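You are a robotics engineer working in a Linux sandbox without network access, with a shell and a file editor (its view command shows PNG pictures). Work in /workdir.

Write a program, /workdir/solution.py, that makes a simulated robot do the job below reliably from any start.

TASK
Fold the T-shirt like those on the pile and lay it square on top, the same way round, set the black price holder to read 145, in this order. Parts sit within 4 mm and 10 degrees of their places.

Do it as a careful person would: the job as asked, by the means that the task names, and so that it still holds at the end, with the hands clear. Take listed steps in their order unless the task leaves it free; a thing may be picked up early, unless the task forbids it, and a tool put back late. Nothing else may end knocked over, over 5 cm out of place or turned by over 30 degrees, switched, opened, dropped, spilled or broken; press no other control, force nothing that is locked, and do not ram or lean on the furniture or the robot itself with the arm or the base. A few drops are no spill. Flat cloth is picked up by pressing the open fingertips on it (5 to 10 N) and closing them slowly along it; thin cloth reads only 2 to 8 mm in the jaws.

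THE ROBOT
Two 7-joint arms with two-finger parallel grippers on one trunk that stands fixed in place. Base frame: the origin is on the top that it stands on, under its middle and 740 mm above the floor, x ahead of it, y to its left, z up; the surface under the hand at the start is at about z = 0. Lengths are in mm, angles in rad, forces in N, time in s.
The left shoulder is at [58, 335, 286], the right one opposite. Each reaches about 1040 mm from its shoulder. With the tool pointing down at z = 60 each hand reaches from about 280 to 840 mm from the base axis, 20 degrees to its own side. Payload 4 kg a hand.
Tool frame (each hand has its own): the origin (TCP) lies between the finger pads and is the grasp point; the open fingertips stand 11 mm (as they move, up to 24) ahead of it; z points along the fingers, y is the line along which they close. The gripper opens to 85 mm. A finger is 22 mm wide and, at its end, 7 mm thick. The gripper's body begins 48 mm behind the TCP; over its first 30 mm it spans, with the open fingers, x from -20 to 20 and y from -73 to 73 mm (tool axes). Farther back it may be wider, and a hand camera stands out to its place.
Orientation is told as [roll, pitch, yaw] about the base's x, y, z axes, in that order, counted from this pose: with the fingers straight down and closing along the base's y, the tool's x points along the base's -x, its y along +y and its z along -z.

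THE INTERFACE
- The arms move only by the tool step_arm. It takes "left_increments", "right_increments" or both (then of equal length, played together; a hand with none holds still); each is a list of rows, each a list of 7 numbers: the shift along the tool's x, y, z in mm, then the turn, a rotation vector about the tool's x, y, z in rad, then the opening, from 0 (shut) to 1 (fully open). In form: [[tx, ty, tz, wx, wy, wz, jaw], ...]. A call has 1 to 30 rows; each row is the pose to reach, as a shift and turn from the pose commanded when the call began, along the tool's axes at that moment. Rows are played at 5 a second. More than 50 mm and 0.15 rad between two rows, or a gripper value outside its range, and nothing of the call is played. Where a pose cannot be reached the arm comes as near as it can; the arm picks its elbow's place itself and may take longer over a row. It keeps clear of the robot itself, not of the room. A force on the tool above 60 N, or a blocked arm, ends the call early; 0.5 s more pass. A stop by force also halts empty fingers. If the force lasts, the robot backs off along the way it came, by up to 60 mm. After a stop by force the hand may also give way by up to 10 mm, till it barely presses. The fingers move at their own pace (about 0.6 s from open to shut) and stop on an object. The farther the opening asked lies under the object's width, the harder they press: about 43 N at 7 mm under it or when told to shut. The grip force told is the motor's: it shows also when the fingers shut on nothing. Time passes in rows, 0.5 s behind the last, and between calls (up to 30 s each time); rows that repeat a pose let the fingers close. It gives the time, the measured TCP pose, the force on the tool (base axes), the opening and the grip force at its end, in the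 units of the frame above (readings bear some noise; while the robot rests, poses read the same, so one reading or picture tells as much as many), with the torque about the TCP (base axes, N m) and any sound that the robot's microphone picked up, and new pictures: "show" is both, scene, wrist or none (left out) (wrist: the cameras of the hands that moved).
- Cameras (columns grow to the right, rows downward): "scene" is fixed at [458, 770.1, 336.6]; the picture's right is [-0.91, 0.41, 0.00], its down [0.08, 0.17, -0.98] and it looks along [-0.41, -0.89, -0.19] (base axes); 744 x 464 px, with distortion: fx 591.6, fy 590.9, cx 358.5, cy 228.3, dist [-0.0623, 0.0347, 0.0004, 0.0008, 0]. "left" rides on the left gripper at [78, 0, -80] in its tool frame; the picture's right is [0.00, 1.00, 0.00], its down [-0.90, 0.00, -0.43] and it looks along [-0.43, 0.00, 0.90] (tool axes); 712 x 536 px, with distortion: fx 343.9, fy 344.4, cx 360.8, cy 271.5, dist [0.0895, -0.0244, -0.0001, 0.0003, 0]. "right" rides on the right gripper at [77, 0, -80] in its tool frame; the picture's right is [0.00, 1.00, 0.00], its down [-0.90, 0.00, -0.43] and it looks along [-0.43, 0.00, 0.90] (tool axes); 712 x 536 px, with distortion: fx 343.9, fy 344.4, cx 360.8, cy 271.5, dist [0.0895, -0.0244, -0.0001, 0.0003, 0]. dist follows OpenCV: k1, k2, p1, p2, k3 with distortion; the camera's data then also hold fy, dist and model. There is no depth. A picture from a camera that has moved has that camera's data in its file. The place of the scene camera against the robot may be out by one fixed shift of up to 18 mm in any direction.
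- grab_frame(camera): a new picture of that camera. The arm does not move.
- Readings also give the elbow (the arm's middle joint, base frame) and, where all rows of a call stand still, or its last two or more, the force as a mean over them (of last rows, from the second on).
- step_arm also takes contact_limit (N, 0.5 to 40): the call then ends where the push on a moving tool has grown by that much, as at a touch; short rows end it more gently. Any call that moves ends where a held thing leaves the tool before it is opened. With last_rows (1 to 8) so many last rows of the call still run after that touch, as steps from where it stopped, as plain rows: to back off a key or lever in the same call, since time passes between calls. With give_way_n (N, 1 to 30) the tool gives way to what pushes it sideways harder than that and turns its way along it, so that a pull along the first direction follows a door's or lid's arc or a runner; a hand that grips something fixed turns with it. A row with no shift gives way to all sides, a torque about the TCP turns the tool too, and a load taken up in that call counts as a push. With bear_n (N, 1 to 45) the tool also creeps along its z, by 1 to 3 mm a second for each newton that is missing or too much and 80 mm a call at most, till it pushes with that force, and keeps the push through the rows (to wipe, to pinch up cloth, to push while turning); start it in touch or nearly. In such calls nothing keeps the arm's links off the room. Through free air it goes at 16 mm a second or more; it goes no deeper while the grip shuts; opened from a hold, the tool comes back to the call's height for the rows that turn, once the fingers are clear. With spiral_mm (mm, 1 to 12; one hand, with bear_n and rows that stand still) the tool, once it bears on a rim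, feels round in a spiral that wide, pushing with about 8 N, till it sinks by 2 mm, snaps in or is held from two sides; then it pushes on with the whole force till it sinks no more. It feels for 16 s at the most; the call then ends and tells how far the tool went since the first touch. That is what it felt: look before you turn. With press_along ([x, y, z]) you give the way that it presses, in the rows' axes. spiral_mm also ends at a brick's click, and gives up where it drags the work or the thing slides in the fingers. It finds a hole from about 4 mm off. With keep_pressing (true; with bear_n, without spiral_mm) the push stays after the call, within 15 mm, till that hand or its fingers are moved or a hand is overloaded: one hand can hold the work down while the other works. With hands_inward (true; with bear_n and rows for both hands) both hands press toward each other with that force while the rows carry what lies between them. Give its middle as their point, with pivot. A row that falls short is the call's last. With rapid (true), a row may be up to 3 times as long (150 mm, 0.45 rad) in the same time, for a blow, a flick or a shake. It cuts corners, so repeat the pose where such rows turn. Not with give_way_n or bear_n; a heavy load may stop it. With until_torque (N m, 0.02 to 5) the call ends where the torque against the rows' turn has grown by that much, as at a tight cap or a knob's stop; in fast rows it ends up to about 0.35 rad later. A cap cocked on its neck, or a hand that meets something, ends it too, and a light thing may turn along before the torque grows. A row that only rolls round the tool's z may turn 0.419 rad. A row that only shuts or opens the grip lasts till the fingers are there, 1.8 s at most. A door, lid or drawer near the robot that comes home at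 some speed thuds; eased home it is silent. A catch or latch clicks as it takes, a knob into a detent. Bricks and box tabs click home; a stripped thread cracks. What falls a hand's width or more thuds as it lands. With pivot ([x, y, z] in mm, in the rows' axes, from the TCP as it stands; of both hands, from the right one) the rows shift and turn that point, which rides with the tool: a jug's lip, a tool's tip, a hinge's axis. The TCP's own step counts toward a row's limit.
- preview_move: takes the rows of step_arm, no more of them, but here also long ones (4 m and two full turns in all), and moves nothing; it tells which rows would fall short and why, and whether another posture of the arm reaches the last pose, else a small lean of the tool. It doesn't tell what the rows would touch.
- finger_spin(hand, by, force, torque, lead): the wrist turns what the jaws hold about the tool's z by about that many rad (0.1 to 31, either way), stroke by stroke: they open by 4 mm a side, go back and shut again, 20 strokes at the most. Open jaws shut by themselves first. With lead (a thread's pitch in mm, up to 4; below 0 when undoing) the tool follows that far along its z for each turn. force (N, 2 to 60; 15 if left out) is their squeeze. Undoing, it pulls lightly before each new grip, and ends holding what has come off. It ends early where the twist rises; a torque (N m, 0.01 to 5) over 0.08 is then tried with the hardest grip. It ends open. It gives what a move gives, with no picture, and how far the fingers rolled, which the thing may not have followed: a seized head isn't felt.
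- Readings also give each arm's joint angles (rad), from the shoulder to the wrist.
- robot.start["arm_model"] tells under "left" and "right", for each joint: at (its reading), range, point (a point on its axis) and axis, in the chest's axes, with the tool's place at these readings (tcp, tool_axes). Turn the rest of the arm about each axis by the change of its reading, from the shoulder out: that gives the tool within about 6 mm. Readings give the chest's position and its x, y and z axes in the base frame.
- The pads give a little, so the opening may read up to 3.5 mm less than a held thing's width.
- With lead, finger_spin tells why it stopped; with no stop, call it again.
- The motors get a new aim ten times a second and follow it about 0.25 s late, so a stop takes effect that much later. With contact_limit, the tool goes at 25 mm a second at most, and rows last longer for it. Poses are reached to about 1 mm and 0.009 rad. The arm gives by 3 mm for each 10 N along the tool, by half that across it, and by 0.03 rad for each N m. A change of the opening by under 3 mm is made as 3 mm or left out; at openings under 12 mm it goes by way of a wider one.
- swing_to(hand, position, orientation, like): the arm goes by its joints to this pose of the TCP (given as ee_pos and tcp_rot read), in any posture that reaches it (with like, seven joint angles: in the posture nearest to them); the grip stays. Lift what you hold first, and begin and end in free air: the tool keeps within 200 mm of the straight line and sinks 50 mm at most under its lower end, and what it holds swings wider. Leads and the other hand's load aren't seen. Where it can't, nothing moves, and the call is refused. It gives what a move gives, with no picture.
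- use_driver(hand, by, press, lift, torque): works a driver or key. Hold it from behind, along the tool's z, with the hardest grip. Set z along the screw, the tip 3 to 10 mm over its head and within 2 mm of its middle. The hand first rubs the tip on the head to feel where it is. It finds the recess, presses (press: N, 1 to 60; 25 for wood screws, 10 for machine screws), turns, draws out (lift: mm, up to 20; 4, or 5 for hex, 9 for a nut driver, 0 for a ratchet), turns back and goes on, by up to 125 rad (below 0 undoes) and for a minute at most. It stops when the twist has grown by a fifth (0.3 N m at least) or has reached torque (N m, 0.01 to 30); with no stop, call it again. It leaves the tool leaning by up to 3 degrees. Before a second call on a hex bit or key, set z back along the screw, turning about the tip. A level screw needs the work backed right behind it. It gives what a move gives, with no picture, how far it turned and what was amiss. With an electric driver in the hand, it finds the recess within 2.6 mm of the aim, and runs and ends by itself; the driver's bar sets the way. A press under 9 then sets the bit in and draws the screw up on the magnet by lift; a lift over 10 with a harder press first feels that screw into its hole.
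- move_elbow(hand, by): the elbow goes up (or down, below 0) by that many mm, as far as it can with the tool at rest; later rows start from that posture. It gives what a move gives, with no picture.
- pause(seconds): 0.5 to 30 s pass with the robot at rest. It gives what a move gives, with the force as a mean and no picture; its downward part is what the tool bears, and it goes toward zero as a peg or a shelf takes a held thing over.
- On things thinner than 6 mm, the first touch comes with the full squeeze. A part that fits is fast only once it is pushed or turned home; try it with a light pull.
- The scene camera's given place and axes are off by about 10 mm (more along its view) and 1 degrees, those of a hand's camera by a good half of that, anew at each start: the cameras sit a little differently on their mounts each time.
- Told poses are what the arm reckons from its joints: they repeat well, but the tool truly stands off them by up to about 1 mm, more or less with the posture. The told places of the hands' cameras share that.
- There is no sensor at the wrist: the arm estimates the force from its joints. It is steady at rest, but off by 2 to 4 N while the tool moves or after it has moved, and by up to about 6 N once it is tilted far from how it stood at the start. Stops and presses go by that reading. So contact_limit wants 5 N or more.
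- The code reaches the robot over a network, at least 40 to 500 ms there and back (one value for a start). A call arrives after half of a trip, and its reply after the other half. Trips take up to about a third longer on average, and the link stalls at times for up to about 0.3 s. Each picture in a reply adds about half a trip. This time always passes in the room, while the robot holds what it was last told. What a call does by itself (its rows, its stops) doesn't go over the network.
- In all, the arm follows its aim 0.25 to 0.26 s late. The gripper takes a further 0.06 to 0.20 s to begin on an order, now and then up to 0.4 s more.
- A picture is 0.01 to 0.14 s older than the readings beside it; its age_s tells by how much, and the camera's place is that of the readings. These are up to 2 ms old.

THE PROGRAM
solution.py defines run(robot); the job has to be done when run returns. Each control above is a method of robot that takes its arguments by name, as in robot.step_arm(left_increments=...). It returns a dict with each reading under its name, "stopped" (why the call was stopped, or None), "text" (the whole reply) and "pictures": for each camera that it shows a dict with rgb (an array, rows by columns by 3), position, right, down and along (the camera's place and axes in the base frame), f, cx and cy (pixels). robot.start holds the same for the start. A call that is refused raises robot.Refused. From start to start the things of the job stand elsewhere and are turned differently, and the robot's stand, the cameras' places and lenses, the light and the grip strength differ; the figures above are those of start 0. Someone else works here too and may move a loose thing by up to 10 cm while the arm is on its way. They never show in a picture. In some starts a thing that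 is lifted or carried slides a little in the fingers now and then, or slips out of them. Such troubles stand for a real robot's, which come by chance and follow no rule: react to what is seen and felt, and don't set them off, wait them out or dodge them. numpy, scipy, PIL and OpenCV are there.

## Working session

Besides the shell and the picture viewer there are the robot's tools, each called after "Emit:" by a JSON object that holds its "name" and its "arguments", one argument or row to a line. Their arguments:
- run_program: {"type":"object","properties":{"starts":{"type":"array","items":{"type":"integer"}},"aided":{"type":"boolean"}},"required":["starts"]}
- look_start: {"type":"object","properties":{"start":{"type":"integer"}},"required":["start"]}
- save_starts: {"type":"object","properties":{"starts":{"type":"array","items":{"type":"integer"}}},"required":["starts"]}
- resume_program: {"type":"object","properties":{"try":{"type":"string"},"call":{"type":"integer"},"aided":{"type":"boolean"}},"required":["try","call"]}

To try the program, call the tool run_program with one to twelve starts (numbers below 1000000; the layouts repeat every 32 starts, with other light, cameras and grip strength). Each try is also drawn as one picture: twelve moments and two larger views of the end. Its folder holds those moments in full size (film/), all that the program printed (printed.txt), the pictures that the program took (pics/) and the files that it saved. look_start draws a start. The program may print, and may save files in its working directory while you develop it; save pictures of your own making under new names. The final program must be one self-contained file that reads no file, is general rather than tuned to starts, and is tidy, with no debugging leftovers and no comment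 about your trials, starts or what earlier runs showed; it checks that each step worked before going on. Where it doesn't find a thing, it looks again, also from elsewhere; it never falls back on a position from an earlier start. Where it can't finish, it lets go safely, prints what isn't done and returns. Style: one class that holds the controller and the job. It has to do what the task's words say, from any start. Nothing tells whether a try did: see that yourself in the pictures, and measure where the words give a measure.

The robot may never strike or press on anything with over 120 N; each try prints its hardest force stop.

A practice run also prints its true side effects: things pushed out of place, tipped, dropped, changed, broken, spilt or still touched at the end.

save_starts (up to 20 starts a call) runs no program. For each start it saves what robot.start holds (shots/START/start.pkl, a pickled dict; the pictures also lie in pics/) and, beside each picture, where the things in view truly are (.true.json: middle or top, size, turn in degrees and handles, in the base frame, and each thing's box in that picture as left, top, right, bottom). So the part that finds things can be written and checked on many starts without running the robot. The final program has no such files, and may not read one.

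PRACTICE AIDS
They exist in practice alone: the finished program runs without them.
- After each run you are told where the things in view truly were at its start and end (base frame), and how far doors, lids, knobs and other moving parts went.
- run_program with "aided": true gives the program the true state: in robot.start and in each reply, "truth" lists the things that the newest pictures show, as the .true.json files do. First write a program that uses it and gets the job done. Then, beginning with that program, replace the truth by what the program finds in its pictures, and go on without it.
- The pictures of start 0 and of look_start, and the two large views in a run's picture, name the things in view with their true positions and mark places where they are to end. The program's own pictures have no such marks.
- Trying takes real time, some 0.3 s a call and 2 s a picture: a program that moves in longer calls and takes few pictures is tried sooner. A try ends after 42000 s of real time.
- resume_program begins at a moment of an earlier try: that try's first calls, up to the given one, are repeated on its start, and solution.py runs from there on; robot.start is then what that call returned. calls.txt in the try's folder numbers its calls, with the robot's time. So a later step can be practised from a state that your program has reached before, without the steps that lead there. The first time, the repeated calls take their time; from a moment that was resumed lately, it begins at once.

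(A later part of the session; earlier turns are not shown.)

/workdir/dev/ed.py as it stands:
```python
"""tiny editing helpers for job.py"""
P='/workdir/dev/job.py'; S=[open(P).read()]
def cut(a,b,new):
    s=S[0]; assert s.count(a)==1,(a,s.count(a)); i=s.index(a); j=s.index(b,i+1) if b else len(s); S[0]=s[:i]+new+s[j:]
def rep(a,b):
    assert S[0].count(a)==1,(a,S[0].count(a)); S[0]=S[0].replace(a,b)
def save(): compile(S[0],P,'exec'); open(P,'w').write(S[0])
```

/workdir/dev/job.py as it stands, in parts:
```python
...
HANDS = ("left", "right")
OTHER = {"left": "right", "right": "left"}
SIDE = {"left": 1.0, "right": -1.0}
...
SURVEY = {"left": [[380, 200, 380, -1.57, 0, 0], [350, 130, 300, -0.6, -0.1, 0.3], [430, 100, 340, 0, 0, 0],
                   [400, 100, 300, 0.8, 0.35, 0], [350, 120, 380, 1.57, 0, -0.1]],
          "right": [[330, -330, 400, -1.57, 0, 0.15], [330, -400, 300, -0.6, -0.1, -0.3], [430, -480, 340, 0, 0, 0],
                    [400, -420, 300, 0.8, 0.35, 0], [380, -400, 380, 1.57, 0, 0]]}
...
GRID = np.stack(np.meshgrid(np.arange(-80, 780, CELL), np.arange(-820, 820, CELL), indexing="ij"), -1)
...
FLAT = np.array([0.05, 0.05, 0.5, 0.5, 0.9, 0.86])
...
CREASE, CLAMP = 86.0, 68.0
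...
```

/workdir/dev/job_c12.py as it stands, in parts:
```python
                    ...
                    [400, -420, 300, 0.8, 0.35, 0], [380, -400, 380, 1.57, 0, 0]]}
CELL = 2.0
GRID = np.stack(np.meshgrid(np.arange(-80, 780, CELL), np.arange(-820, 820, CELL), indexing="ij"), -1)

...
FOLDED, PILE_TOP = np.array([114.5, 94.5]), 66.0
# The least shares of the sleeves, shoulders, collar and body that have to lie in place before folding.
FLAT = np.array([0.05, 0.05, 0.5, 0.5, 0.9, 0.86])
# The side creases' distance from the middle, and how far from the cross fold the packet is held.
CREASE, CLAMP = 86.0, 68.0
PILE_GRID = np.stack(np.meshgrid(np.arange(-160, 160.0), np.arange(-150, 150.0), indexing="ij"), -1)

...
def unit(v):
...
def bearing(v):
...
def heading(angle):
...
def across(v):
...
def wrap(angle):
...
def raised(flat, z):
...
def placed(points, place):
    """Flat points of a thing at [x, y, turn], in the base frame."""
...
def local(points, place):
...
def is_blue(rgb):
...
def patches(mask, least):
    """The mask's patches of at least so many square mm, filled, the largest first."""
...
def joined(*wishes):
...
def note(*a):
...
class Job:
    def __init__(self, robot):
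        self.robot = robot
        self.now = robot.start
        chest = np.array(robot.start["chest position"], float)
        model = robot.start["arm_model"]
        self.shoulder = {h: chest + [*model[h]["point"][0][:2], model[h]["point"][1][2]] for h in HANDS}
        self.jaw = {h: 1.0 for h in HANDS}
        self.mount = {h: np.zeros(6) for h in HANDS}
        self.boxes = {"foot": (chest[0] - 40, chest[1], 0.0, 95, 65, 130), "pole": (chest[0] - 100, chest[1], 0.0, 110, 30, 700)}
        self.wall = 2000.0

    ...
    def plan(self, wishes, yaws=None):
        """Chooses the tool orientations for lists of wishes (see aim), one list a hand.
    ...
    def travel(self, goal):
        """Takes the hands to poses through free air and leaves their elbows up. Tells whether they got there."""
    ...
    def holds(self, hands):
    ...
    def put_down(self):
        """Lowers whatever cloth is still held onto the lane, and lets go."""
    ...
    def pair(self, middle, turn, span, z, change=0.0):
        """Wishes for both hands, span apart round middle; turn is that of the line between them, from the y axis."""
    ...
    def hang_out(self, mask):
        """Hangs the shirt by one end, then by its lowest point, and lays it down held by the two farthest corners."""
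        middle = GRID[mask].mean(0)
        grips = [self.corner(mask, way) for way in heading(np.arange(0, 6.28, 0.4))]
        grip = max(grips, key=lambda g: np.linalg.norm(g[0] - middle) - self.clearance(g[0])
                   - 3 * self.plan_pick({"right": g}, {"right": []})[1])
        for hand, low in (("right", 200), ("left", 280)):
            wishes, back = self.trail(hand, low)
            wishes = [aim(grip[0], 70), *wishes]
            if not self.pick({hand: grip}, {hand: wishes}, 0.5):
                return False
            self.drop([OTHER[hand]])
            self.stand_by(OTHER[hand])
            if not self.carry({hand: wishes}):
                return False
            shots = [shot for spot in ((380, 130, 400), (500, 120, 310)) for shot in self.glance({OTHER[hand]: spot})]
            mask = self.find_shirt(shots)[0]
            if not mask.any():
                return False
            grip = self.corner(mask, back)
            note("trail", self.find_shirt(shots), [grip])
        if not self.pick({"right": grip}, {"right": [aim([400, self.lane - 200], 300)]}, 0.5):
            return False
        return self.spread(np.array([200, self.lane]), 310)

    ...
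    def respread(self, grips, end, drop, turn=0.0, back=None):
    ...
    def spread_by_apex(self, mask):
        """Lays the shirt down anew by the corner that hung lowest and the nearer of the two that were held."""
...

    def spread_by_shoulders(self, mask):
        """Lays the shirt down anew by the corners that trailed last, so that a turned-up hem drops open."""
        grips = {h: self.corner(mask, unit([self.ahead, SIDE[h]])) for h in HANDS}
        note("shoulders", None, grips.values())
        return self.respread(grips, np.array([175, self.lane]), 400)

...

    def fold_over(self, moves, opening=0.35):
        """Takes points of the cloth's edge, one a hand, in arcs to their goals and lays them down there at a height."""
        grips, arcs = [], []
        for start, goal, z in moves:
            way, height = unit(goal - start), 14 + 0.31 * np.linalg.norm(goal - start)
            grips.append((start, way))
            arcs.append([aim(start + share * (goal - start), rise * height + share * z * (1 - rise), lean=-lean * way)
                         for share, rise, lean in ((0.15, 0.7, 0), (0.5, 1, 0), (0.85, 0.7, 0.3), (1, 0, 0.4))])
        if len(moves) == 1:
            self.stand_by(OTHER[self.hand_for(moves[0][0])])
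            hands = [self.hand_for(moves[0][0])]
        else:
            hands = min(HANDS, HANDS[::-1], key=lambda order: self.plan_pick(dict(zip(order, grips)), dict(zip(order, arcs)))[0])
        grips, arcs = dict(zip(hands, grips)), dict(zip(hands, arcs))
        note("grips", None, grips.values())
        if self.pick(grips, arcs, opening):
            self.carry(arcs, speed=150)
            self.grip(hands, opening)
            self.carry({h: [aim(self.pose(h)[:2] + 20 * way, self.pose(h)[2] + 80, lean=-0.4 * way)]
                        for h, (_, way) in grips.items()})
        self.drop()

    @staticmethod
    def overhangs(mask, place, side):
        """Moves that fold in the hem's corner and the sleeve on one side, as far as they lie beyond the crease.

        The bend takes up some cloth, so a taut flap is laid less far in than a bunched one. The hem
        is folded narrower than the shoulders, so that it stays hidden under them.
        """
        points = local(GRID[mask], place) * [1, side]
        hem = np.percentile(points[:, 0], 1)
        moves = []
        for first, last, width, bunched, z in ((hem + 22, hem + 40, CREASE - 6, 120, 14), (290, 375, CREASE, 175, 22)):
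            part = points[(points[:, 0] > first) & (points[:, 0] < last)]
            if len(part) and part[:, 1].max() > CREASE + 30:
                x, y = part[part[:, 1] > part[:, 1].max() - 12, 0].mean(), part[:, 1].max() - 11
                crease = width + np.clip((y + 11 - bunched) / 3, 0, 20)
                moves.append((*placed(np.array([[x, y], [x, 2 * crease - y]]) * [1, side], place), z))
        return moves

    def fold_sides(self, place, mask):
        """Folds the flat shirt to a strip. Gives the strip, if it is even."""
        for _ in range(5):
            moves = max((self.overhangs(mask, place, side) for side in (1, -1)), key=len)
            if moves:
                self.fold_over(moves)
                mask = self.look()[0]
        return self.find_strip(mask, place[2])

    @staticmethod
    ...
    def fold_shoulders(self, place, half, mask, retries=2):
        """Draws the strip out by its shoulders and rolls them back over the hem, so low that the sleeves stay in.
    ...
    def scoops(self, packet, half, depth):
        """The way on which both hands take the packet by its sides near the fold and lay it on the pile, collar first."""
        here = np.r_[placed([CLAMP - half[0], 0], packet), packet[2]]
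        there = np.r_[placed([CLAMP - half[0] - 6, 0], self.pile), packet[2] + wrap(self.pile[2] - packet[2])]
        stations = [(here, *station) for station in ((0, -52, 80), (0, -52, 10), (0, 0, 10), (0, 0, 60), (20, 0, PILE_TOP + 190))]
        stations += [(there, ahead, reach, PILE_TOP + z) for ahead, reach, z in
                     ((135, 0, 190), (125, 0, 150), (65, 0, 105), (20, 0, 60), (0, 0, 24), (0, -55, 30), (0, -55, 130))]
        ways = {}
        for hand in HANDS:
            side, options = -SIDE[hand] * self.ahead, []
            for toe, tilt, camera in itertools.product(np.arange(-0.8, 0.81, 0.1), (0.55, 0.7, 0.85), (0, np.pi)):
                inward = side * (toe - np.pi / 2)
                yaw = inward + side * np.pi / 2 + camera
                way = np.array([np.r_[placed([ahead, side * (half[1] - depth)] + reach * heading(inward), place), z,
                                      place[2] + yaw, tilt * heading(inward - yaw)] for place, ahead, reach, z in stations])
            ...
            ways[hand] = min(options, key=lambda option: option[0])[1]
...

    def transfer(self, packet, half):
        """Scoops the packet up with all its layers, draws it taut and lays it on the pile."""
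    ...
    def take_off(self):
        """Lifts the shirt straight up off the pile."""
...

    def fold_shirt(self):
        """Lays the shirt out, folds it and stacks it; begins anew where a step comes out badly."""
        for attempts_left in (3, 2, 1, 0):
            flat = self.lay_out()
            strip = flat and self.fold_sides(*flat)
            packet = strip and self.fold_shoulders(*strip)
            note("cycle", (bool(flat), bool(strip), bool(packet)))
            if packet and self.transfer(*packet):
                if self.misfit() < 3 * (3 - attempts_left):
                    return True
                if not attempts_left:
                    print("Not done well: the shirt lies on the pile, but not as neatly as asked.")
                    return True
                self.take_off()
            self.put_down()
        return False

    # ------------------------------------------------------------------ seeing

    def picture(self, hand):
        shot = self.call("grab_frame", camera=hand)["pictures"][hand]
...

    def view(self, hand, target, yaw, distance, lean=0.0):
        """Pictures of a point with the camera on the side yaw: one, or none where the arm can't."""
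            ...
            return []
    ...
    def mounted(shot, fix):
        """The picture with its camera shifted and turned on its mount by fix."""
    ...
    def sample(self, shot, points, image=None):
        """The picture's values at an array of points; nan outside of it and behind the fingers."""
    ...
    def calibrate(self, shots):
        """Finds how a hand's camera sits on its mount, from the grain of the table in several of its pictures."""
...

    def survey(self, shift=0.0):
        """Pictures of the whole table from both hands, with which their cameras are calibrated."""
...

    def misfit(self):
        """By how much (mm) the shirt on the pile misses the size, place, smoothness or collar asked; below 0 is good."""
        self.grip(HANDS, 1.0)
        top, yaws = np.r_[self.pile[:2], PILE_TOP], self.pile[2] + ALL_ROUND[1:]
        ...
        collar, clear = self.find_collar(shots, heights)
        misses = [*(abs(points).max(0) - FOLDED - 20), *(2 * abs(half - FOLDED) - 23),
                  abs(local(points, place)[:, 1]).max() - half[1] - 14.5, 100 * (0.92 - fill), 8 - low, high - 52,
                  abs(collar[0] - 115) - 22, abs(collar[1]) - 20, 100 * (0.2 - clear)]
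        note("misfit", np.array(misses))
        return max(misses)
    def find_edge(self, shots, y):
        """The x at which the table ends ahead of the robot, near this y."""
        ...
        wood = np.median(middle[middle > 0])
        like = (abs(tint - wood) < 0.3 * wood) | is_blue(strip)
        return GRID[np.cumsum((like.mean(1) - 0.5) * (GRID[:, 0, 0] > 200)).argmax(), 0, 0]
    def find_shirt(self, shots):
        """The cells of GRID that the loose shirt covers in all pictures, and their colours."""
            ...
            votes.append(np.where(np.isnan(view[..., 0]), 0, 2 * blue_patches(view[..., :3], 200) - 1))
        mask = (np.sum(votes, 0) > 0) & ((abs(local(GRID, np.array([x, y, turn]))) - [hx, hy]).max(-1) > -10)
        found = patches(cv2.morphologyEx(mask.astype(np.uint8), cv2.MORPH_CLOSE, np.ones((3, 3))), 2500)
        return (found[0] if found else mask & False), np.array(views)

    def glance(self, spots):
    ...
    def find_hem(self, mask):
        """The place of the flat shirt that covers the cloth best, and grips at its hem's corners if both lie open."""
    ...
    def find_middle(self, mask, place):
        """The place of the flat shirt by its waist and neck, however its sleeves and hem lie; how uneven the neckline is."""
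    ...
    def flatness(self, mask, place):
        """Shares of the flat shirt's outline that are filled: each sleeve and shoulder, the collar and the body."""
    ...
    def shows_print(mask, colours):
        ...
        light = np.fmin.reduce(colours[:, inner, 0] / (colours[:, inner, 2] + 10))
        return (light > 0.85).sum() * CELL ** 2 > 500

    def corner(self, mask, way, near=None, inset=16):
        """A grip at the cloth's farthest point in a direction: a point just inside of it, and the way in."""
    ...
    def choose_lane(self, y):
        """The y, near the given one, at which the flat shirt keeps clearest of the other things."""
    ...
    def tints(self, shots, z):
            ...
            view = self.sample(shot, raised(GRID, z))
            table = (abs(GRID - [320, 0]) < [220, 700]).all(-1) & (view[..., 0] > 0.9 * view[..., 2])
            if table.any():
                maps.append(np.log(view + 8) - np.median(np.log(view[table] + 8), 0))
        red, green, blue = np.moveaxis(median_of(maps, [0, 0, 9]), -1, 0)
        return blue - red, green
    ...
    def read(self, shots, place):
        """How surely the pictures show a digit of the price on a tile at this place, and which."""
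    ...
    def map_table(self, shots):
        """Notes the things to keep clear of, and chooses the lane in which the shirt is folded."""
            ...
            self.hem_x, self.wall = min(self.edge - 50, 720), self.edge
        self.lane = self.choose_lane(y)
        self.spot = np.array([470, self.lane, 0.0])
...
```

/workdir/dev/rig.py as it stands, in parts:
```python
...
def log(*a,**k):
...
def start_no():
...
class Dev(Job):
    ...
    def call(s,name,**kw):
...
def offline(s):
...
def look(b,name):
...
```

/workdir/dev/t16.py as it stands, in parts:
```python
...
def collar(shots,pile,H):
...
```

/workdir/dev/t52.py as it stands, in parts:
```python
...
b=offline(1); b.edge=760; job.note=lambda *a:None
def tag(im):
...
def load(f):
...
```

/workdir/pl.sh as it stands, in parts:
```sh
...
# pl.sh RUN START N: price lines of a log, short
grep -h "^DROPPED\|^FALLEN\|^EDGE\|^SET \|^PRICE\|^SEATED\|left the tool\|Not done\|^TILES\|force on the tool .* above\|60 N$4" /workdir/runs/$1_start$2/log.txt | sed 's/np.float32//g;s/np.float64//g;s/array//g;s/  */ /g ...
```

```bash
cd /workdir/dev; cat > t54.py <<'E'
exec(open('t52.py').read().split('rows=[]')[0])
rows=[]
for d in sorted(glob.glob('../runs/053_start*')+glob.glob('../runs/048_start*')):
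    if '339' in d: continue
    F=sorted(glob.glob(d+'/s[0-9]*.png')); I=[cv2.imread(f) for f in F]; G=[tag(im) for im in I]; B=int(d[-3:])%32 in(0,3,21)
    for i in range(len(F)-2):
        if G[i]=='hem' and G[i+1]=='quarter':
            m0,v0,t0=load(F[i][:-3]+'pkl'); m1,v1,t1=load(F[i+2][:-3]+'pkl')
            p0,c0=b.find_hem(m0); up=b.shows_print(m0,v0)
            if not c0: continue
            g=dict(zip(HANDS,c0[::-1] if up==(not B) else c0)); turn=wrap(bearing(g['left'][0]-g['right'][0])-np.pi/2)
            p1,c1=b.find_hem(m1); p1,u=b.find_middle(m1,p1); fl=b.flatness(m1,p1)
            print(d[-3:],'B' if B else 'A','up' if up else 'down',round(turn,2),'->','up' if b.shows_print(m1,v1) else 'down',bool(c1),round(u),fl.round(2))
E
python3 t54.py 2>/dev/null | sort -k2,3 -k4n
```

```text
200 A down -3.14 -> up True 4 [0.77 0.64 0.68 0.73 1.   1.  ]
207 A down -3.13 -> up True 2 [0.54 0.37 0.78 0.84 1.   0.99]
217 A down -3.13 -> up True 3 [0.71 0.16 0.76 0.75 1.   0.98]
330 A down -3.13 -> up True 5 [0.51 0.07 0.74 0.51 1.   0.98]
347 A down -3.05 -> down True 3 [0.44 0.5  0.61 0.66 1.   0.98]
333 A down -3.04 -> down True 2 [0.22 0.31 0.79 0.76 1.   0.98]
327 A down -1.92 -> down True 1 [0.69 0.84 0.71 0.84 1.   0.95]
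330 A down -1.86 -> up True 1 [0.69 0.87 0.75 0.95 1.   0.98]
325 A down 2.79 -> down True 1 [0.76 0.73 0.66 0.77 1.   0.88]
214 A down 3.0 -> down True 2 [0.74 0.79 0.7  0.84 1.   0.99]
326 A down 3.01 -> down True 1 [0.85 0.83 0.9  0.83 1.   0.99]
207 A down 3.05 -> up True 2 [0.52 0.81 0.77 0.81 1.   0.99]
324 A down 3.08 -> down True 2 [0.71 0.73 0.73 0.78 1.   0.87]
217 A down 3.12 -> down True 1 [0.74 0.59 0.81 0.79 1.   0.96]
218 A down 3.12 -> up True 1 [0.74 0.74 0.6  0.88 1.   0.95]
200 A up -3.12 -> down True 1 [0.53 0.45 0.64 0.51 1.   0.8 ]
214 A up -3.04 -> down True 2 [0.   0.7  0.29 0.72 1.   0.82]
193 A up -3.0 -> down True 2 [0.47 0.9  0.8  0.91 1.   0.91]
330 A up 3.03 -> down True 3 [0.24 0.59 0.82 0.78 1.   0.88]
218 A up 3.06 -> down True 1 [0.52 0.26 0.79 0.67 1.   0.88]
217 A up 3.1 -> down True 4 [0.78 0.44 0.76 0.72 1.   0.86]
200 A up 3.13 -> down True 2 [0.41 0.96 0.7  0.96 1.   0.96]
207 A up 3.13 -> down True 1 [0.37 0.75 0.77 0.78 1.   0.93]
207 A up 3.13 -> down True 2 [0.35 0.63 0.8  0.76 1.   0.84]
200 A up 3.14 -> down True 3 [0.   0.78 0.41 0.75 1.   0.8 ]
322 A up 3.14 -> down True 2 [0.15 0.18 0.88 0.62 1.   0.95]
```

```bash
cd /workdir/dev; cat > t55.py <<'E'
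exec(open('t52.py').read().split('rows=[]')[0])
out=[]
for d in sorted(glob.glob('../runs/053_start*')+glob.glob('../runs/048_start*')):
    if '339' in d: continue
    F=sorted(glob.glob(d+'/s[0-9]*.png')); I=[cv2.imread(f) for f in F]; G=[tag(im) for im in I]
    for i in range(len(F)-2):
        if G[i]=='hem' and G[i+1]=='quarter':
            m0,v0,t0=load(F[i][:-3]+'pkl'); m1,v1,t1=load(F[i+2][:-3]+'pkl')
            if not b.shows_print(m0,v0) and b.shows_print(m1,v1): out+= [I[i],I[i+1],I[i+2]]
im=np.vstack([np.hstack((out+[0*out[0]]*6)[k:k+6]) for k in range(0,len(out),6)]); cv2.imwrite('../view/a.jpg',im)
E
python3 t55.py 2>/dev/null
```

```text
(no output)
```

View /workdir/view/a.jpg

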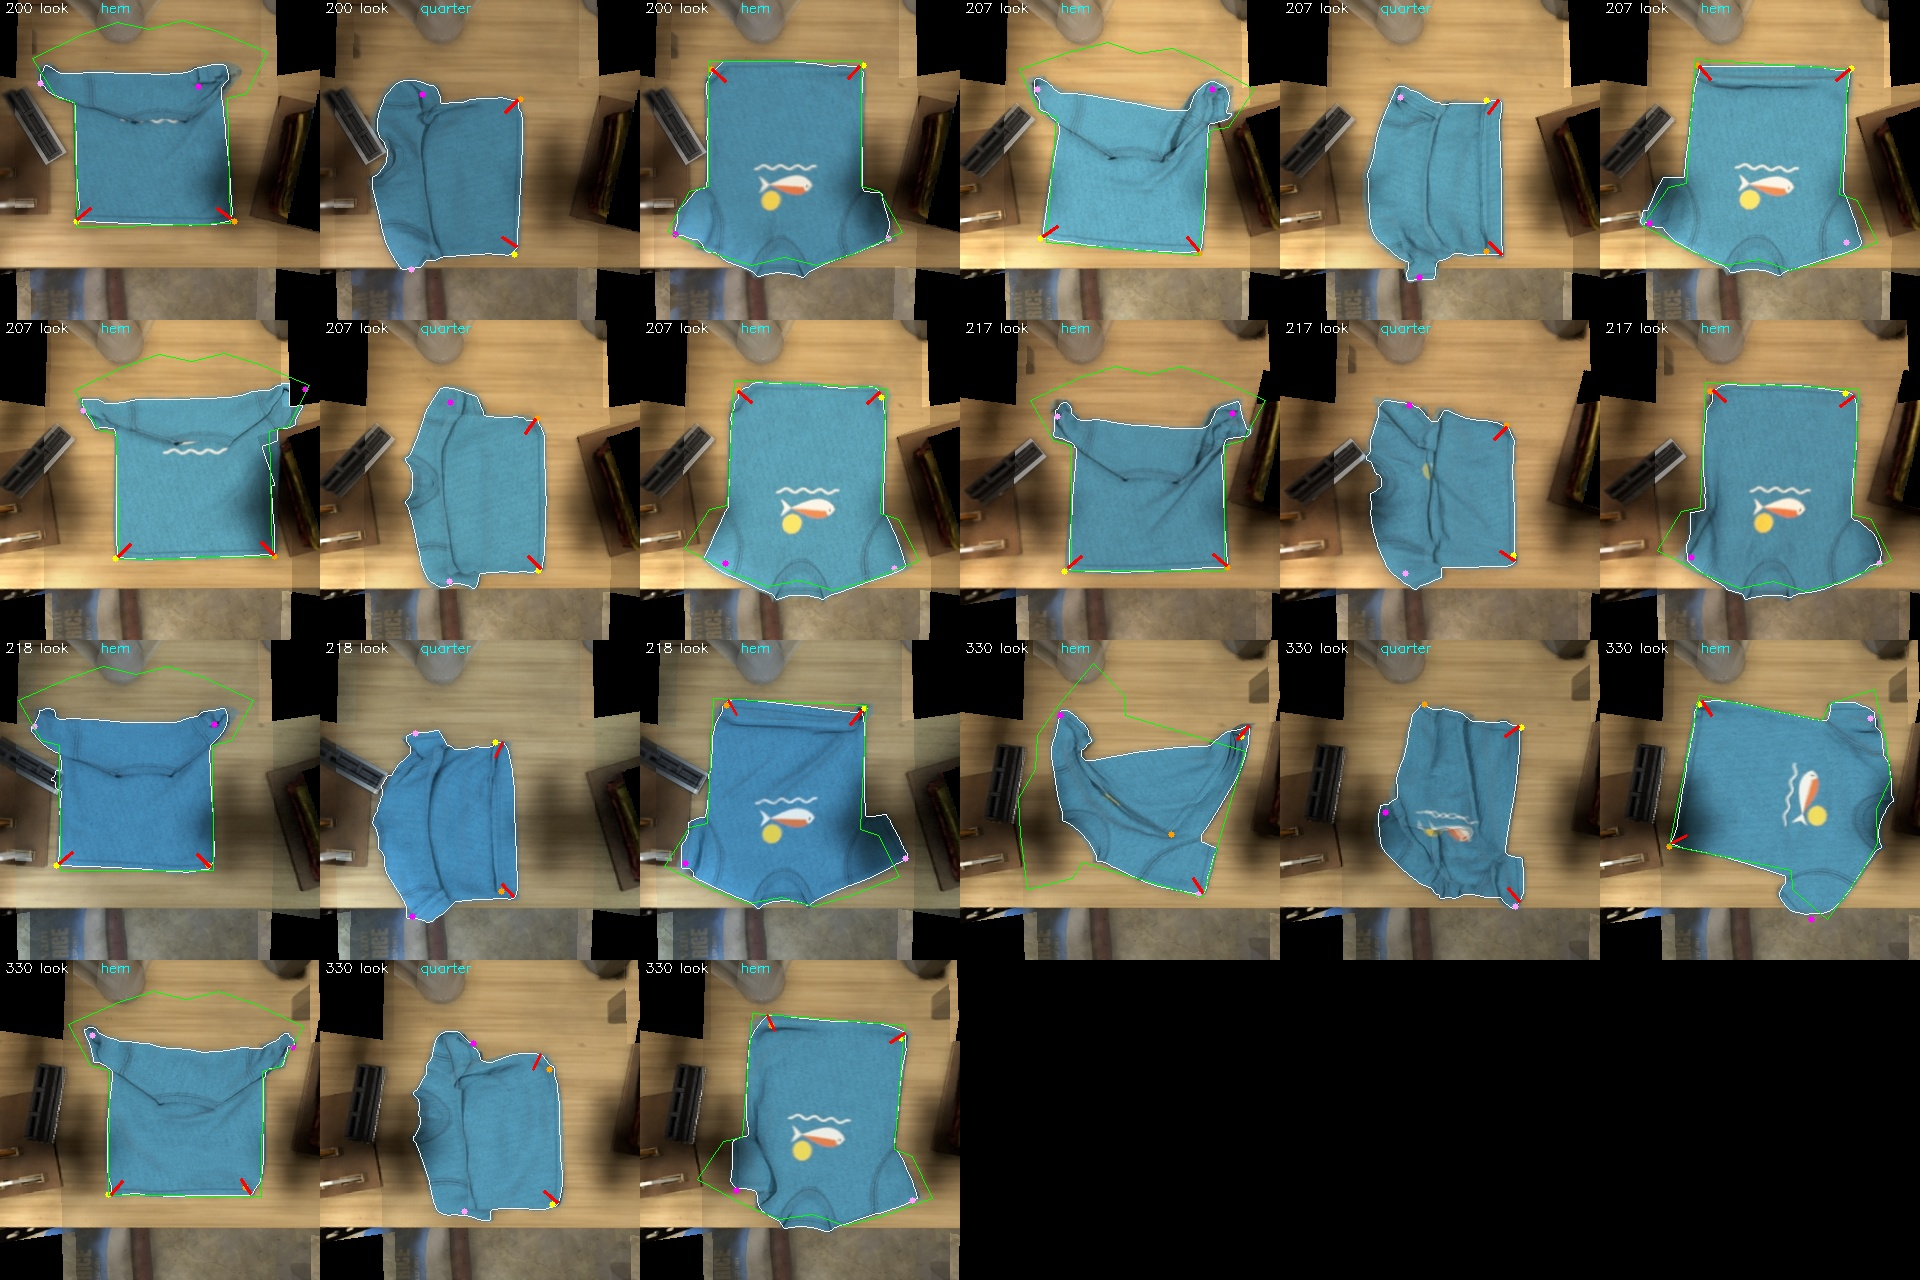

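```bash
cd /workdir/dev; grep -h -E "^(MISFIT)" ../runs/053_start*/log.txt >/dev/null; for d in ../runs/053_start*; do echo ${d##*start}; grep -E "^(MISFIT)" $d/log.txt; done; cat > t56.py <<'E'
exec(open('t52.py').read().split('rows=[]')[0])
R=[]
for d in sorted(glob.glob('../runs/053_start*')+glob.glob('../runs/048_start*')):
    if '339' in d: continue
    F=sorted(glob.glob(d+'/s[0-9]*.png')); I=[cv2.imread(f) for f in F]; G=[tag(im) for im in I]
    for i in range(len(F)):
        if G[i] in('hem','shoulders') or (G[i]=='grips' and i and G[i-1] in('hem','quarter')):
            m,v,t=load(F[i][:-3]+'pkl')
            if not t: continue
            oc=np.array(t['own_corners'])[:,:2]; c=GRID[m].mean(0); face=np.sign(across(oc[1]-oc[0])@(c-oc[0]))
            inner=cv2.erode(m.astype(np.uint8),np.ones((9,9)))>0
            r=v[:,inner,0]/(v[:,inner,2]+10); lo=np.fmin.reduce(r); hi=np.fmax.reduce(r)
            inner2=cv2.erode(m.astype(np.uint8),np.ones((21,21)))>0; hi2=np.fmax.reduce(v[:,inner2,0]/(v[:,inner2,2]+10))
            R.append((face,(lo>.85).sum()*4,(lo>.7).sum()*4,(hi2>.8).sum()*4,d[-3:],i+1,round(np.linalg.norm(oc[1]-oc[0])),round(m.sum()*4/125000,2)))
for f in(1,-1):
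    print(f,[r[1:] for r in sorted(R) if r[0]==f and (r[2] or r[3]) and r[1]<1500],sum(r[0]==f and not(r[2] or r[3]) for r in R),sum(r[0]==f and r[1]>=1500 for r in R))
E
python3 t56.py 2>/dev/null | sed 's/np.int64//g; s/np.float64//g; s/[()]//g' 
```

```text
322
MISFIT [ -7.5  -11.5  -17.4  -16.98  -8.99  -5.26 -16.    -8.    -7.    -9.   -13.57]
324
MISFIT [-22.5  -18.5    0.16 -14.93  -6.89  -5.25 -19.4   -4.    -5.   -11.   -18.61]
MISFIT [-19.5   -9.5   -4.46 -19.85  -6.91  -5.35 -18.   -10.    -8.   -20.   -13.39]
325
MISFIT [-16.5   -6.5  -11.02 -21.23  -0.12  -3.35 -14.    -6.   -15.    29.    -2.3 ]
326
MISFIT [-18.5    0.5   -4.64  -9.87  -1.56  -4.03 -18.    -4.    -7.    -5.   -16.04]
327
MISFIT [-14.5    0.5   -6.77  -7.74   0.37  -0.98 -12.     4.   -14.     2.   -14.74]
MISFIT [-12.5   -1.5  -19.53 -14.13  -2.44  -3.06 -12.   -12.   -19.   -18.   -17.9 ]
330
MISFIT [-10.5   -1.5   -7.69  -3.65  -6.62  -3.56 -14.    -2.    -2.   -14.   -17.5 ]
333
MISFIT [-16.5  -11.5   -9.66 -14.18  -1.51  -5.52 -14.    -4.   -15.   -20.   -17.64]
336
MISFIT [-14.5  -14.5  -17.4  -14.85  -7.93  -5.17 -16.   -12.   -14.   -12.   -12.57]
339
341
MISFIT [ -8.5   -8.5  -14.57 -21.39  -3.43  -4.37 -20.     4.   -18.    -1.   -15.17]
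MISFIT [-24.5   -4.5   -4.44 -22.66  -4.35  -4.8  -14.     4.    -4.    -4.   -17.86]
343
MISFIT [-14.5  -15.5  -17.4  -16.98  -4.99  -5.07 -18.   -12.   -21.     2.   -10.61]
MISFIT [-17.5  -16.5  -12.78  -9.85  -7.7   -5.56 -18.    -8.    -8.    -1.   -18.97]
347
MISFIT [-14.5    5.5  -16.01 -10.54  -3.92  -3.75 -10.   -10.   -22.   -10.   -18.4 ]
MISFIT [-23.5   -9.5   -0.38 -14.13  -8.44  -5.3  -14.    -6.     3.     0.   -13.33]
MISFIT [-10.5   -4.5  -19.53 -14.13  -4.44  -3.43 -12.   -16.   -21.    11.   -10.88]
1 [4, 24, 0, '200', 23, 267, 0.39, 68, 228, 244, '200', 6, 317, 0.77, 160, 316, 1820, '325', 14, 280, 0.71, 380, 792, 1176, '207', 21, 318, 0.86, 1076, 1388, 4612, '325', 8, 125, 0.78, 1376, 1928, 2648, '207', 26, 316, 0.85] 7 21
-1 [0, 0, 372, '330', 4, 241, 0.68, 28, 60, 1168, '327', 4, 221, 0.67] 77 1
```

```bash
cd /workdir/dev; cat > e3.py <<'E'
from ed import *
rep('''CELL = 2.0
''','''# The table's red, green and blue against its green, by which the cameras' colours are evened out.
WOOD = np.array([1.2, 1.0, 0.69])
CELL = 2.0
''')
rep('FLAT = np.array([0.05, 0.05, 0.5, 0.5, 0.9, 0.86])','FLAT = np.array([0.05, 0.05, 0.5, 0.5, 0.9, 0.94])')
rep('''        self.mount = {h: np.zeros(6) for h in HANDS}
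        self.boxes''','''        self.mount, self.gains = {}, {}
        self.boxes''')
rep("self.wall = 2000.0","self.edge = self.wall = 2000.0")
cut('    def spread_by_shoulders','    def fold_over','''    def share_out(self, corners, face_up):
        """Which hand takes which of a left and a right corner for the shirt to end face down, and how far they turn."""
        grips = dict(zip(HANDS, corners[::-1] if face_up == (self.ahead > 0) else corners))
        return grips, wrap(bearing(grips["left"][0] - grips["right"][0]) - np.pi / 2)

    def spread_by_shoulders(self, mask, turn, face_up):
        """Lays the shirt face down by its sleeves, so that the hem trails and comes to lie open."""
        corners = [self.corner(mask, heading(turn + side * np.pi / 4)) for side in (1, -1)]
        (grips, turn), ahead = self.share_out(corners, face_up), self.ahead
        if abs(turn) > 1.85:
            grips, ahead = {h: grips[OTHER[h]] for h in HANDS}, -ahead
        note("shoulders", None, corners)
        start, end = (160, 570) if ahead > 0 else (650, 175)
        return self.respread(grips, np.array([end, self.lane]), 400, back=np.array([start - end, 0]))

    def spread_by_hem(self, corners, face_up):
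        """Lays the shirt face down by its hem. Where the hands would cross, it first gets a quarter turn.

        A hem by which the shirt is turned over is left with a flap, so the quarter turn goes the way that needs none.
        """
        grips, turn = self.share_out(corners, face_up)
        note("hem", None, corners)
        if abs(turn) > 1.85:
            quarter, end = (-np.sign(turn) if face_up else self.ahead) * np.pi / 2, np.array([375, self.lane + 80])
            if not self.respread({h: grips[OTHER[h]] for h in HANDS}, end, 412, quarter, np.array([0, -200])):
                return False
            mask = self.look()[0]
            ways = {h: -SIDE[h] * across(heading(quarter)) for h in HANDS}
            grips = {h: self.corner(mask, unit(way + [0, 1]), end + 150 * way + [0, 15]) for h, way in ways.items()}
            note("quarter", None, grips.values())
        end = np.array([self.hem_x + 28 * self.ahead, self.lane])
        return self.respread(grips, end, 412, back=np.array([(650 if self.ahead > 0 else 260) - end[0], 0]))

    def lay_out(self):
        """Gets the shirt to lie flat on its face, turned against the pile. Gives its place and outline."""
        steps = [None, None]
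        for _ in range(14):
            mask, colours = self.look()
            if not mask.any():
                mask, colours = self.find_shirt(self.survey(40))
            if not mask.any():
                return None
            place, corners = self.find_hem(mask)
            face_up, stuck, sleeves = self.shows_print(mask, colours), not corners, False
            if corners:
                place, uneven = self.find_middle(mask, place)
                shares, aligned = self.flatness(mask, place), self.ahead * np.cos(place[2])
                shares[-1] += 0.02 * max(steps.count("shoulders") - 1, 0)
                short, sleeves = shares < FLAT, shares[:2].min() > 0.15
                note("flat", (place, uneven, shares))
                if not face_up and not short.any() and uneven < 4 and aligned > 0.978:
                    return place, mask
                stuck = aligned > 0.95 and (short[-1] or steps[-2] == "hem")
            tangled = not corners and (steps[-1] is None or steps[-2:] == ["apex", "apex"])
            if tangled or steps.count("hem") > 3 or steps[-2:] == [None, None]:
                steps = [None, "hang" if self.hang_out(mask) else None]
            elif stuck and steps[-1] == "hem" or face_up and sleeves and steps[-1] != "shoulders":
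                turn = place[2] if corners else np.arccos(self.ahead)
                steps.append("shoulders" if self.spread_by_shoulders(mask, turn, face_up) else None)
            elif corners:
                steps.append("hem" if self.spread_by_hem(corners, face_up) else None)
            else:
                steps.append("apex" if self.spread_by_apex(mask) else None)
            self.put_down()
        return None

''')
rep("placed([CLAMP - half[0] - 6, 0], self.pile)","placed([CLAMP - half[0] - 2, 0], self.pile)")
cut('    def picture(self, hand)','    def view(','''    def snapshot(self, hand):
        return {**self.call("grab_frame", camera=hand)["pictures"][hand], "open": self.jaw[hand] > 0.9}

    def corrected(self, hand, shot):
        return {**self.mounted(shot, self.mount[hand]), "rgb": cv2.transform(shot["rgb"], np.diag(self.gains[hand]))}

    def picture(self, hand):
        return self.corrected(hand, self.snapshot(hand))

''')
cut('    def survey(self','    @staticmethod\n    def search','''    @staticmethod
    def wood(view):
        """The table's colours in a map made from one picture."""
        return view[(abs(GRID - [320, 0]) < [220, 700]).all(-1) & (view[..., 0] > 0.9 * view[..., 2])]

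    def survey(self, shift=0.0):
        """Pictures of the whole table from both hands, with which their cameras are calibrated."""
        shots = {h: [] for h in HANDS}
        for poses in zip(*SURVEY.values()):
            poses = np.add(poses, [shift, 0, shift, 0, 0, 0])
            self.travel({h: np.r_[pose, not self.holds([h])] for h, pose in zip(SURVEY, poses)})
            for hand in HANDS:
                shots[hand].append(self.snapshot(hand))
        for hand in HANDS:
            colours = np.concatenate([self.wood(self.sample(shot, raised(GRID, 0.0))) for shot in shots[hand]]) + 4
            self.gains[hand] = WOOD / np.median(colours / colours[:, 1:2], 0)
            self.mount[hand] = self.calibrate(shots[hand])
        return [self.corrected(h, shot) for h in HANDS for shot in shots[h]]

''')
rep('''            table = (abs(GRID - [320, 0]) < [220, 700]).all(-1) & (view[..., 0] > 0.9 * view[..., 2])
            if table.any():
                maps.append(np.log(view + 8) - np.median(np.log(view[table] + 8), 0))
''','''            if len(self.wood(view)):
                maps.append(np.log((view + 8) / np.median(self.wood(view) + 8, 0)))
''')
rep("like = (abs(tint - wood) < 0.3 * wood) | is_blue(strip)","like = np.where(is_blue(strip), 0.45, abs(tint - wood) < 0.3 * wood)")
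rep('''        mask = (np.sum(votes, 0) > 0) & ((abs(local(GRID, np.array([x, y, turn]))) - [hx, hy]).max(-1) > -10)
        found = patches(cv2.morphologyEx(mask.astype(np.uint8), cv2.MORPH_CLOSE, np.ones((3, 3))), 2500)
        return (found[0] if found else mask & False), np.array(views)
''','''        votes, off_pile = np.sum(votes, 0), (abs(local(GRID, np.array([x, y, turn]))) - [hx, hy]).max(-1) > -10
        mask = (votes > 0) & off_pile & (GRID[..., 0] < self.edge + 40)
        found = patches(cv2.morphologyEx(mask.astype(np.uint8), cv2.MORPH_CLOSE, np.ones((3, 3))), 2500)
        return max(found, key=lambda patch: votes[patch].sum(), default=mask & False), np.array(views)
''')
rep("return (light > 0.85).sum() * CELL ** 2 > 500","return (light > 0.7).sum() * CELL ** 2 > 200")
rep('''        mask = self.find_shirt(shots)[0]
        if fit < 0.75 or not mask.any():
            return False
        y = GRID[mask][:, 1].mean()
        self.ahead, self.edge = -np.sign(np.cos(self.pile[2])), self.find_edge(shots, y)
''','''        self.ahead, self.edge = -np.sign(np.cos(self.pile[2])), self.find_edge(shots, (self.pile[1] + self.holder[1]) / 2)
        mask = self.find_shirt(shots)[0]
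        if fit < 0.75 or not mask.any():
            return False
''')
rep("self.lane = self.choose_lane(y)","self.lane = self.choose_lane(GRID[mask][:, 1].mean())")
save()
E
python3 e3.py && cat > t57.py <<'E'
from rig import *
import glob
job.note=lambda *a:None
def balanced(b,S):
    out=[]
    for hs in (S[:5],S[5:]):
        c=np.concatenate([b.wood(b.sample(s,raised(GRID,0.))) for s in hs])+4; g=WOOD/np.median(c/c[:,1:2],0)
        out+=[{**s,'rgb':cv2.transform(s['rgb'],np.diag(g))} for s in hs]
    return out,g
for f in sorted(glob.glob('../runs/053*/survey.pkl')+glob.glob('../runs/048*/survey.pkl')):
    b=offline(1); b.boxes={k:v for k,v in b.boxes.items() if k in('foot','pole')}
    S,m=pickle.load(open(f,'rb')); S,g=balanced(b,S); ok=b.map_table(S); m=b.find_shirt(S)[0]
    sp=440; st=[]
    for a,e in((160,570),(650,175)):
        for sp in(330,460):
            here={h:np.r_[400,b.lane+SIDE[h]*sp/2,445,0,0,0] for h in HANDS}; b.pose=lambda h:here[h]
            slack=max(sp-340,0); steps=zip((1,.85,.6,.4,.2,0),(1,.68,.42,.27,.13,0),(0,0,.3,.7,1,1))
            st.append(round(b.plan(joined(*[b.pair(np.array([e,b.lane])+w*np.array([a-e,0]),0.,sp-ga*slack,14+h*420) for w,h,ga in steps]))[1]))
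    print(f[8:20],ok,g,b.edge,b.lane.round(),GRID[m].mean(0).round(),m.sum()*4,b.pile.round(1),b.holder[:2],b.board[:2].round(),st)
E
python3 t57.py
```

```text
048_start192 True [0.91 1.   1.07] 746.0 -184.0 [ 190. -204.] 26224 [ 218.5 -551.8   -0.2] [204.  76.] [140. 156.] [12, 0, 0, 0]
048_start193 True [0.97 1.   1.06] 560.0 -236.0 [ 313. -196.] 28252 [332.1  85.7   2.5] [ 266. -476.] [ 352. -535.] [1, 0, 0, 0]
048_start195 True [1.   1.   0.95] 744.0 -194.0 [ 190. -204.] 25808 [ 147.5 -537.2   -0.3] [240.  92.] [157. 159.] [11, 0, 0, 0]
048_start200 True [0.96 1.   1.03] 558.0 -272.0 [ 313. -202.] 28512 [360.5  63.4   2.9] [ 272. -496.] [ 350. -562.] [0, 0, 0, 0]
048_start203 True [0.99 1.   0.99] 558.0 -262.0 [ 299. -192.] 25088 [377.9  68.4  -3. ] [ 262. -526.] [ 363. -556.] [0, 0, 0, 0]
048_start207 True [0.95 1.   1.07] 558.0 -243.0 [ 298. -193.] 24808 [351.3  78.4  -2.8] [ 302. -486.] [ 381. -553.] [0, 0, 0, 0]
048_start210 True [1.   1.   1.01] 558.0 -222.0 [ 313. -197.] 28320 [325.8 130.3   3. ] [ 270. -560.] [ 375. -553.] [5, 0, 0, 0]
048_start212 True [0.95 1.   1.06] 560.0 -256.0 [ 314. -196.] 28384 [338.3  88.8   2.7] [ 298. -470.] [ 353. -561.] [0, 0, 1, 1]
048_start214 True [0.99 1.   1.05] 558.0 -215.0 [ 314. -200.] 26868 [361.  129.5  -2.7] [ 262. -572.] [ 349. -560.] [7, 0, 0, 0]
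048_start217 True [0.97 1.   1.02] 560.0 -200.0 [ 306. -195.] 28920 [291.5  97.8   2.9] [ 326. -470.] [ 399. -544.] [10, 0, 1, 1]
048_start218 True [1.14 1.   0.88] 558.0 -235.0 [ 314. -200.] 29136 [375.1 100.3  -2.8] [ 272. -510.] [ 369. -560.] [2, 0, 0, 0]
048_start221 True [1.01 1.   0.98] 558.0 -258.0 [ 313. -198.] 27708 [389.7  83.    2.9] [ 264. -546.] [ 366. -539.] [0, 0, 0, 0]
053_start322 True [1.   1.   0.96] 558.0 -224.0 [ 298. -194.] 25368 [287.9  85.4  -2.7] [ 296. -506.] [ 377. -560.] [5, 0, 10, 10]
053_start324 True [0.97 1.   1.02] 556.0 -253.0 [ 311. -198.] 27644 [301.9  64.    2.9] [ 268. -496.] [ 376. -557.] [0, 0, 0, 0]
053_start325 True [1.01 1.   0.99] 560.0 -246.0 [ 313. -196.] 28332 [377.7  83.7   2.7] [ 334. -490.] [ 388. -536.] [0, 0, 0, 1]
053_start326 True [1. 1. 1.] 558.0 -236.0 [ 304. -196.] 28900 [337.8 127.8   2.7] [ 270. -468.] [ 326. -540.] [1, 0, 0, 0]
053_start327 True [1.   1.   0.95] 558.0 -237.0 [ 298. -192.] 25044 [356.5  96.8  -2.9] [ 272. -492.] [ 366. -553.] [1, 0, 0, 0]
053_start330 True [1.02 1.   1.  ] 558.0 -195.0 [ 298. -190.] 25896 [303.5 140.    3. ] [ 308. -472.] [ 391. -552.] [10, 0, 0, 0]
053_start333 True [0.97 1.   1.02] 560.0 -222.0 [ 305. -197.] 28944 [330.3 106.1   3.1] [ 378. -474.] [ 402. -570.] [5, 0, 0, 0]
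053_start336 True [1.   1.   1.01] 558.0 -224.0 [ 304. -194.] 29864 [363.7 116.2  -2.9] [ 278. -512.] [ 371. -538.] [5, 0, 0, 0]
053_start339 True [1.28 1.   0.86] 558.0 -275.0 [ 313. -200.] 29248 [392.6  61.7  -3. ] [ 264. -602.] [ 355. -561.] [0, 0, 0, 0]
053_start341 True [0.97 1.   1.  ] 744.0 -203.0 [ 188. -203.] 26784 [ 127.3 -543.6   -0.2] [218. 144.] [141. 160.] [9, 0, 0, 0]
053_start343 True [0.99 1.   1.02] 558.0 -238.0 [ 313. -198.] 28396 [353.4  93.2   3.1] [ 296. -530.] [ 364. -535.] [1, 0, 0, 1]
053_start347 True [0.98 1.   0.97] 560.0 -241.0 [ 315. -201.] 28556 [355.9  96.   -2.9] [ 312. -468.] [ 337. -532.] [0, 0, 0, 2]
```

```bash
cd /workdir/dev; cat > e4.py <<'E'
from ed import *
cut('    def fold_shirt(self)','    # ------------------------------------------------------------------ seeing\n','''    def fold_shirt(self):
        """Lays the shirt out, folds it and stacks it; begins anew where a step comes out badly."""
        for attempt in range(ATTEMPTS):
            flat = self.lay_out()
            strip = flat and self.fold_sides(*flat)
            packet = strip and self.fold_shoulders(*strip)
            note("cycle", (bool(flat), bool(strip), bool(packet)))
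            if packet and self.transfer(*packet):
                if self.misfit(2.0 * attempt) < 0:
                    return True
                if attempt == ATTEMPTS - 1 or self.now["clock"] > PATIENCE:
                    print("Not done well: the shirt lies on the pile, but not as neatly as asked.")
                    return True
                self.take_off()
            self.put_down()
            if self.now["clock"] > 1.3 * PATIENCE:
                break
        return False

''')
rep('''PILE_GRID = np''','''# How often the folding is begun, and the time (s) after which a stacked shirt is no longer taken off again.
ATTEMPTS, PATIENCE = 8, 2600.0
PILE_GRID = np''')
rep('''    def misfit(self):
        """By how much (mm) the shirt on the pile misses the size, place, smoothness or collar asked; below 0 is good."""
''','''    def misfit(self, leeway):
        """By how much (mm) the shirt on the pile misses the size, place, smoothness or collar asked; below 0 is good.

        The leeway eases the limits that the task gives no measure for, and the margin kept from the pile's edges.
        """
''')
cut('        misses = [*(abs(points)','        note("misfit"','''        misses = [*(abs(points).max(0) - FOLDED - min(21 + leeway, 24)), *(2 * abs(half - FOLDED) - 23),
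                  abs(local(points, place)[:, 1]).max() - half[1] - 14.5, 100 * (0.92 - fill), 8 - low, high - 52 - leeway,
                  abs(collar[0] - 115) - 22 - leeway, abs(collar[1]) - 20 - leeway, 100 * (0.2 - clear) - leeway]
''')
save()
E
python3 e4.py; cat > exp.py <<'E'
from rig import *
def run(robot):
    b=Dev(robot); S=b.survey(); log('GAINS',b.gains); pickle.dump((S,b.mount),open('survey.pkl','wb')); b.map_table(S)
    r=b.lay_out(); log('LAID',bool(r),b.n,int(time.time()-b.t0))
    if r and time.time()-b.t0<2200:
        b.spread_by_shoulders(r[1],r[0][2],start_no()%2==1); b.put_down()
        r=b.lay_out(); log('LAID',bool(r),b.n,int(time.time()-b.t0))
E
cat ../solution.py
```

```text
import sys, importlib
sys.path.insert(0,'/workdir/dev')
def run(robot):
    import exp
    exp.run(robot)
```

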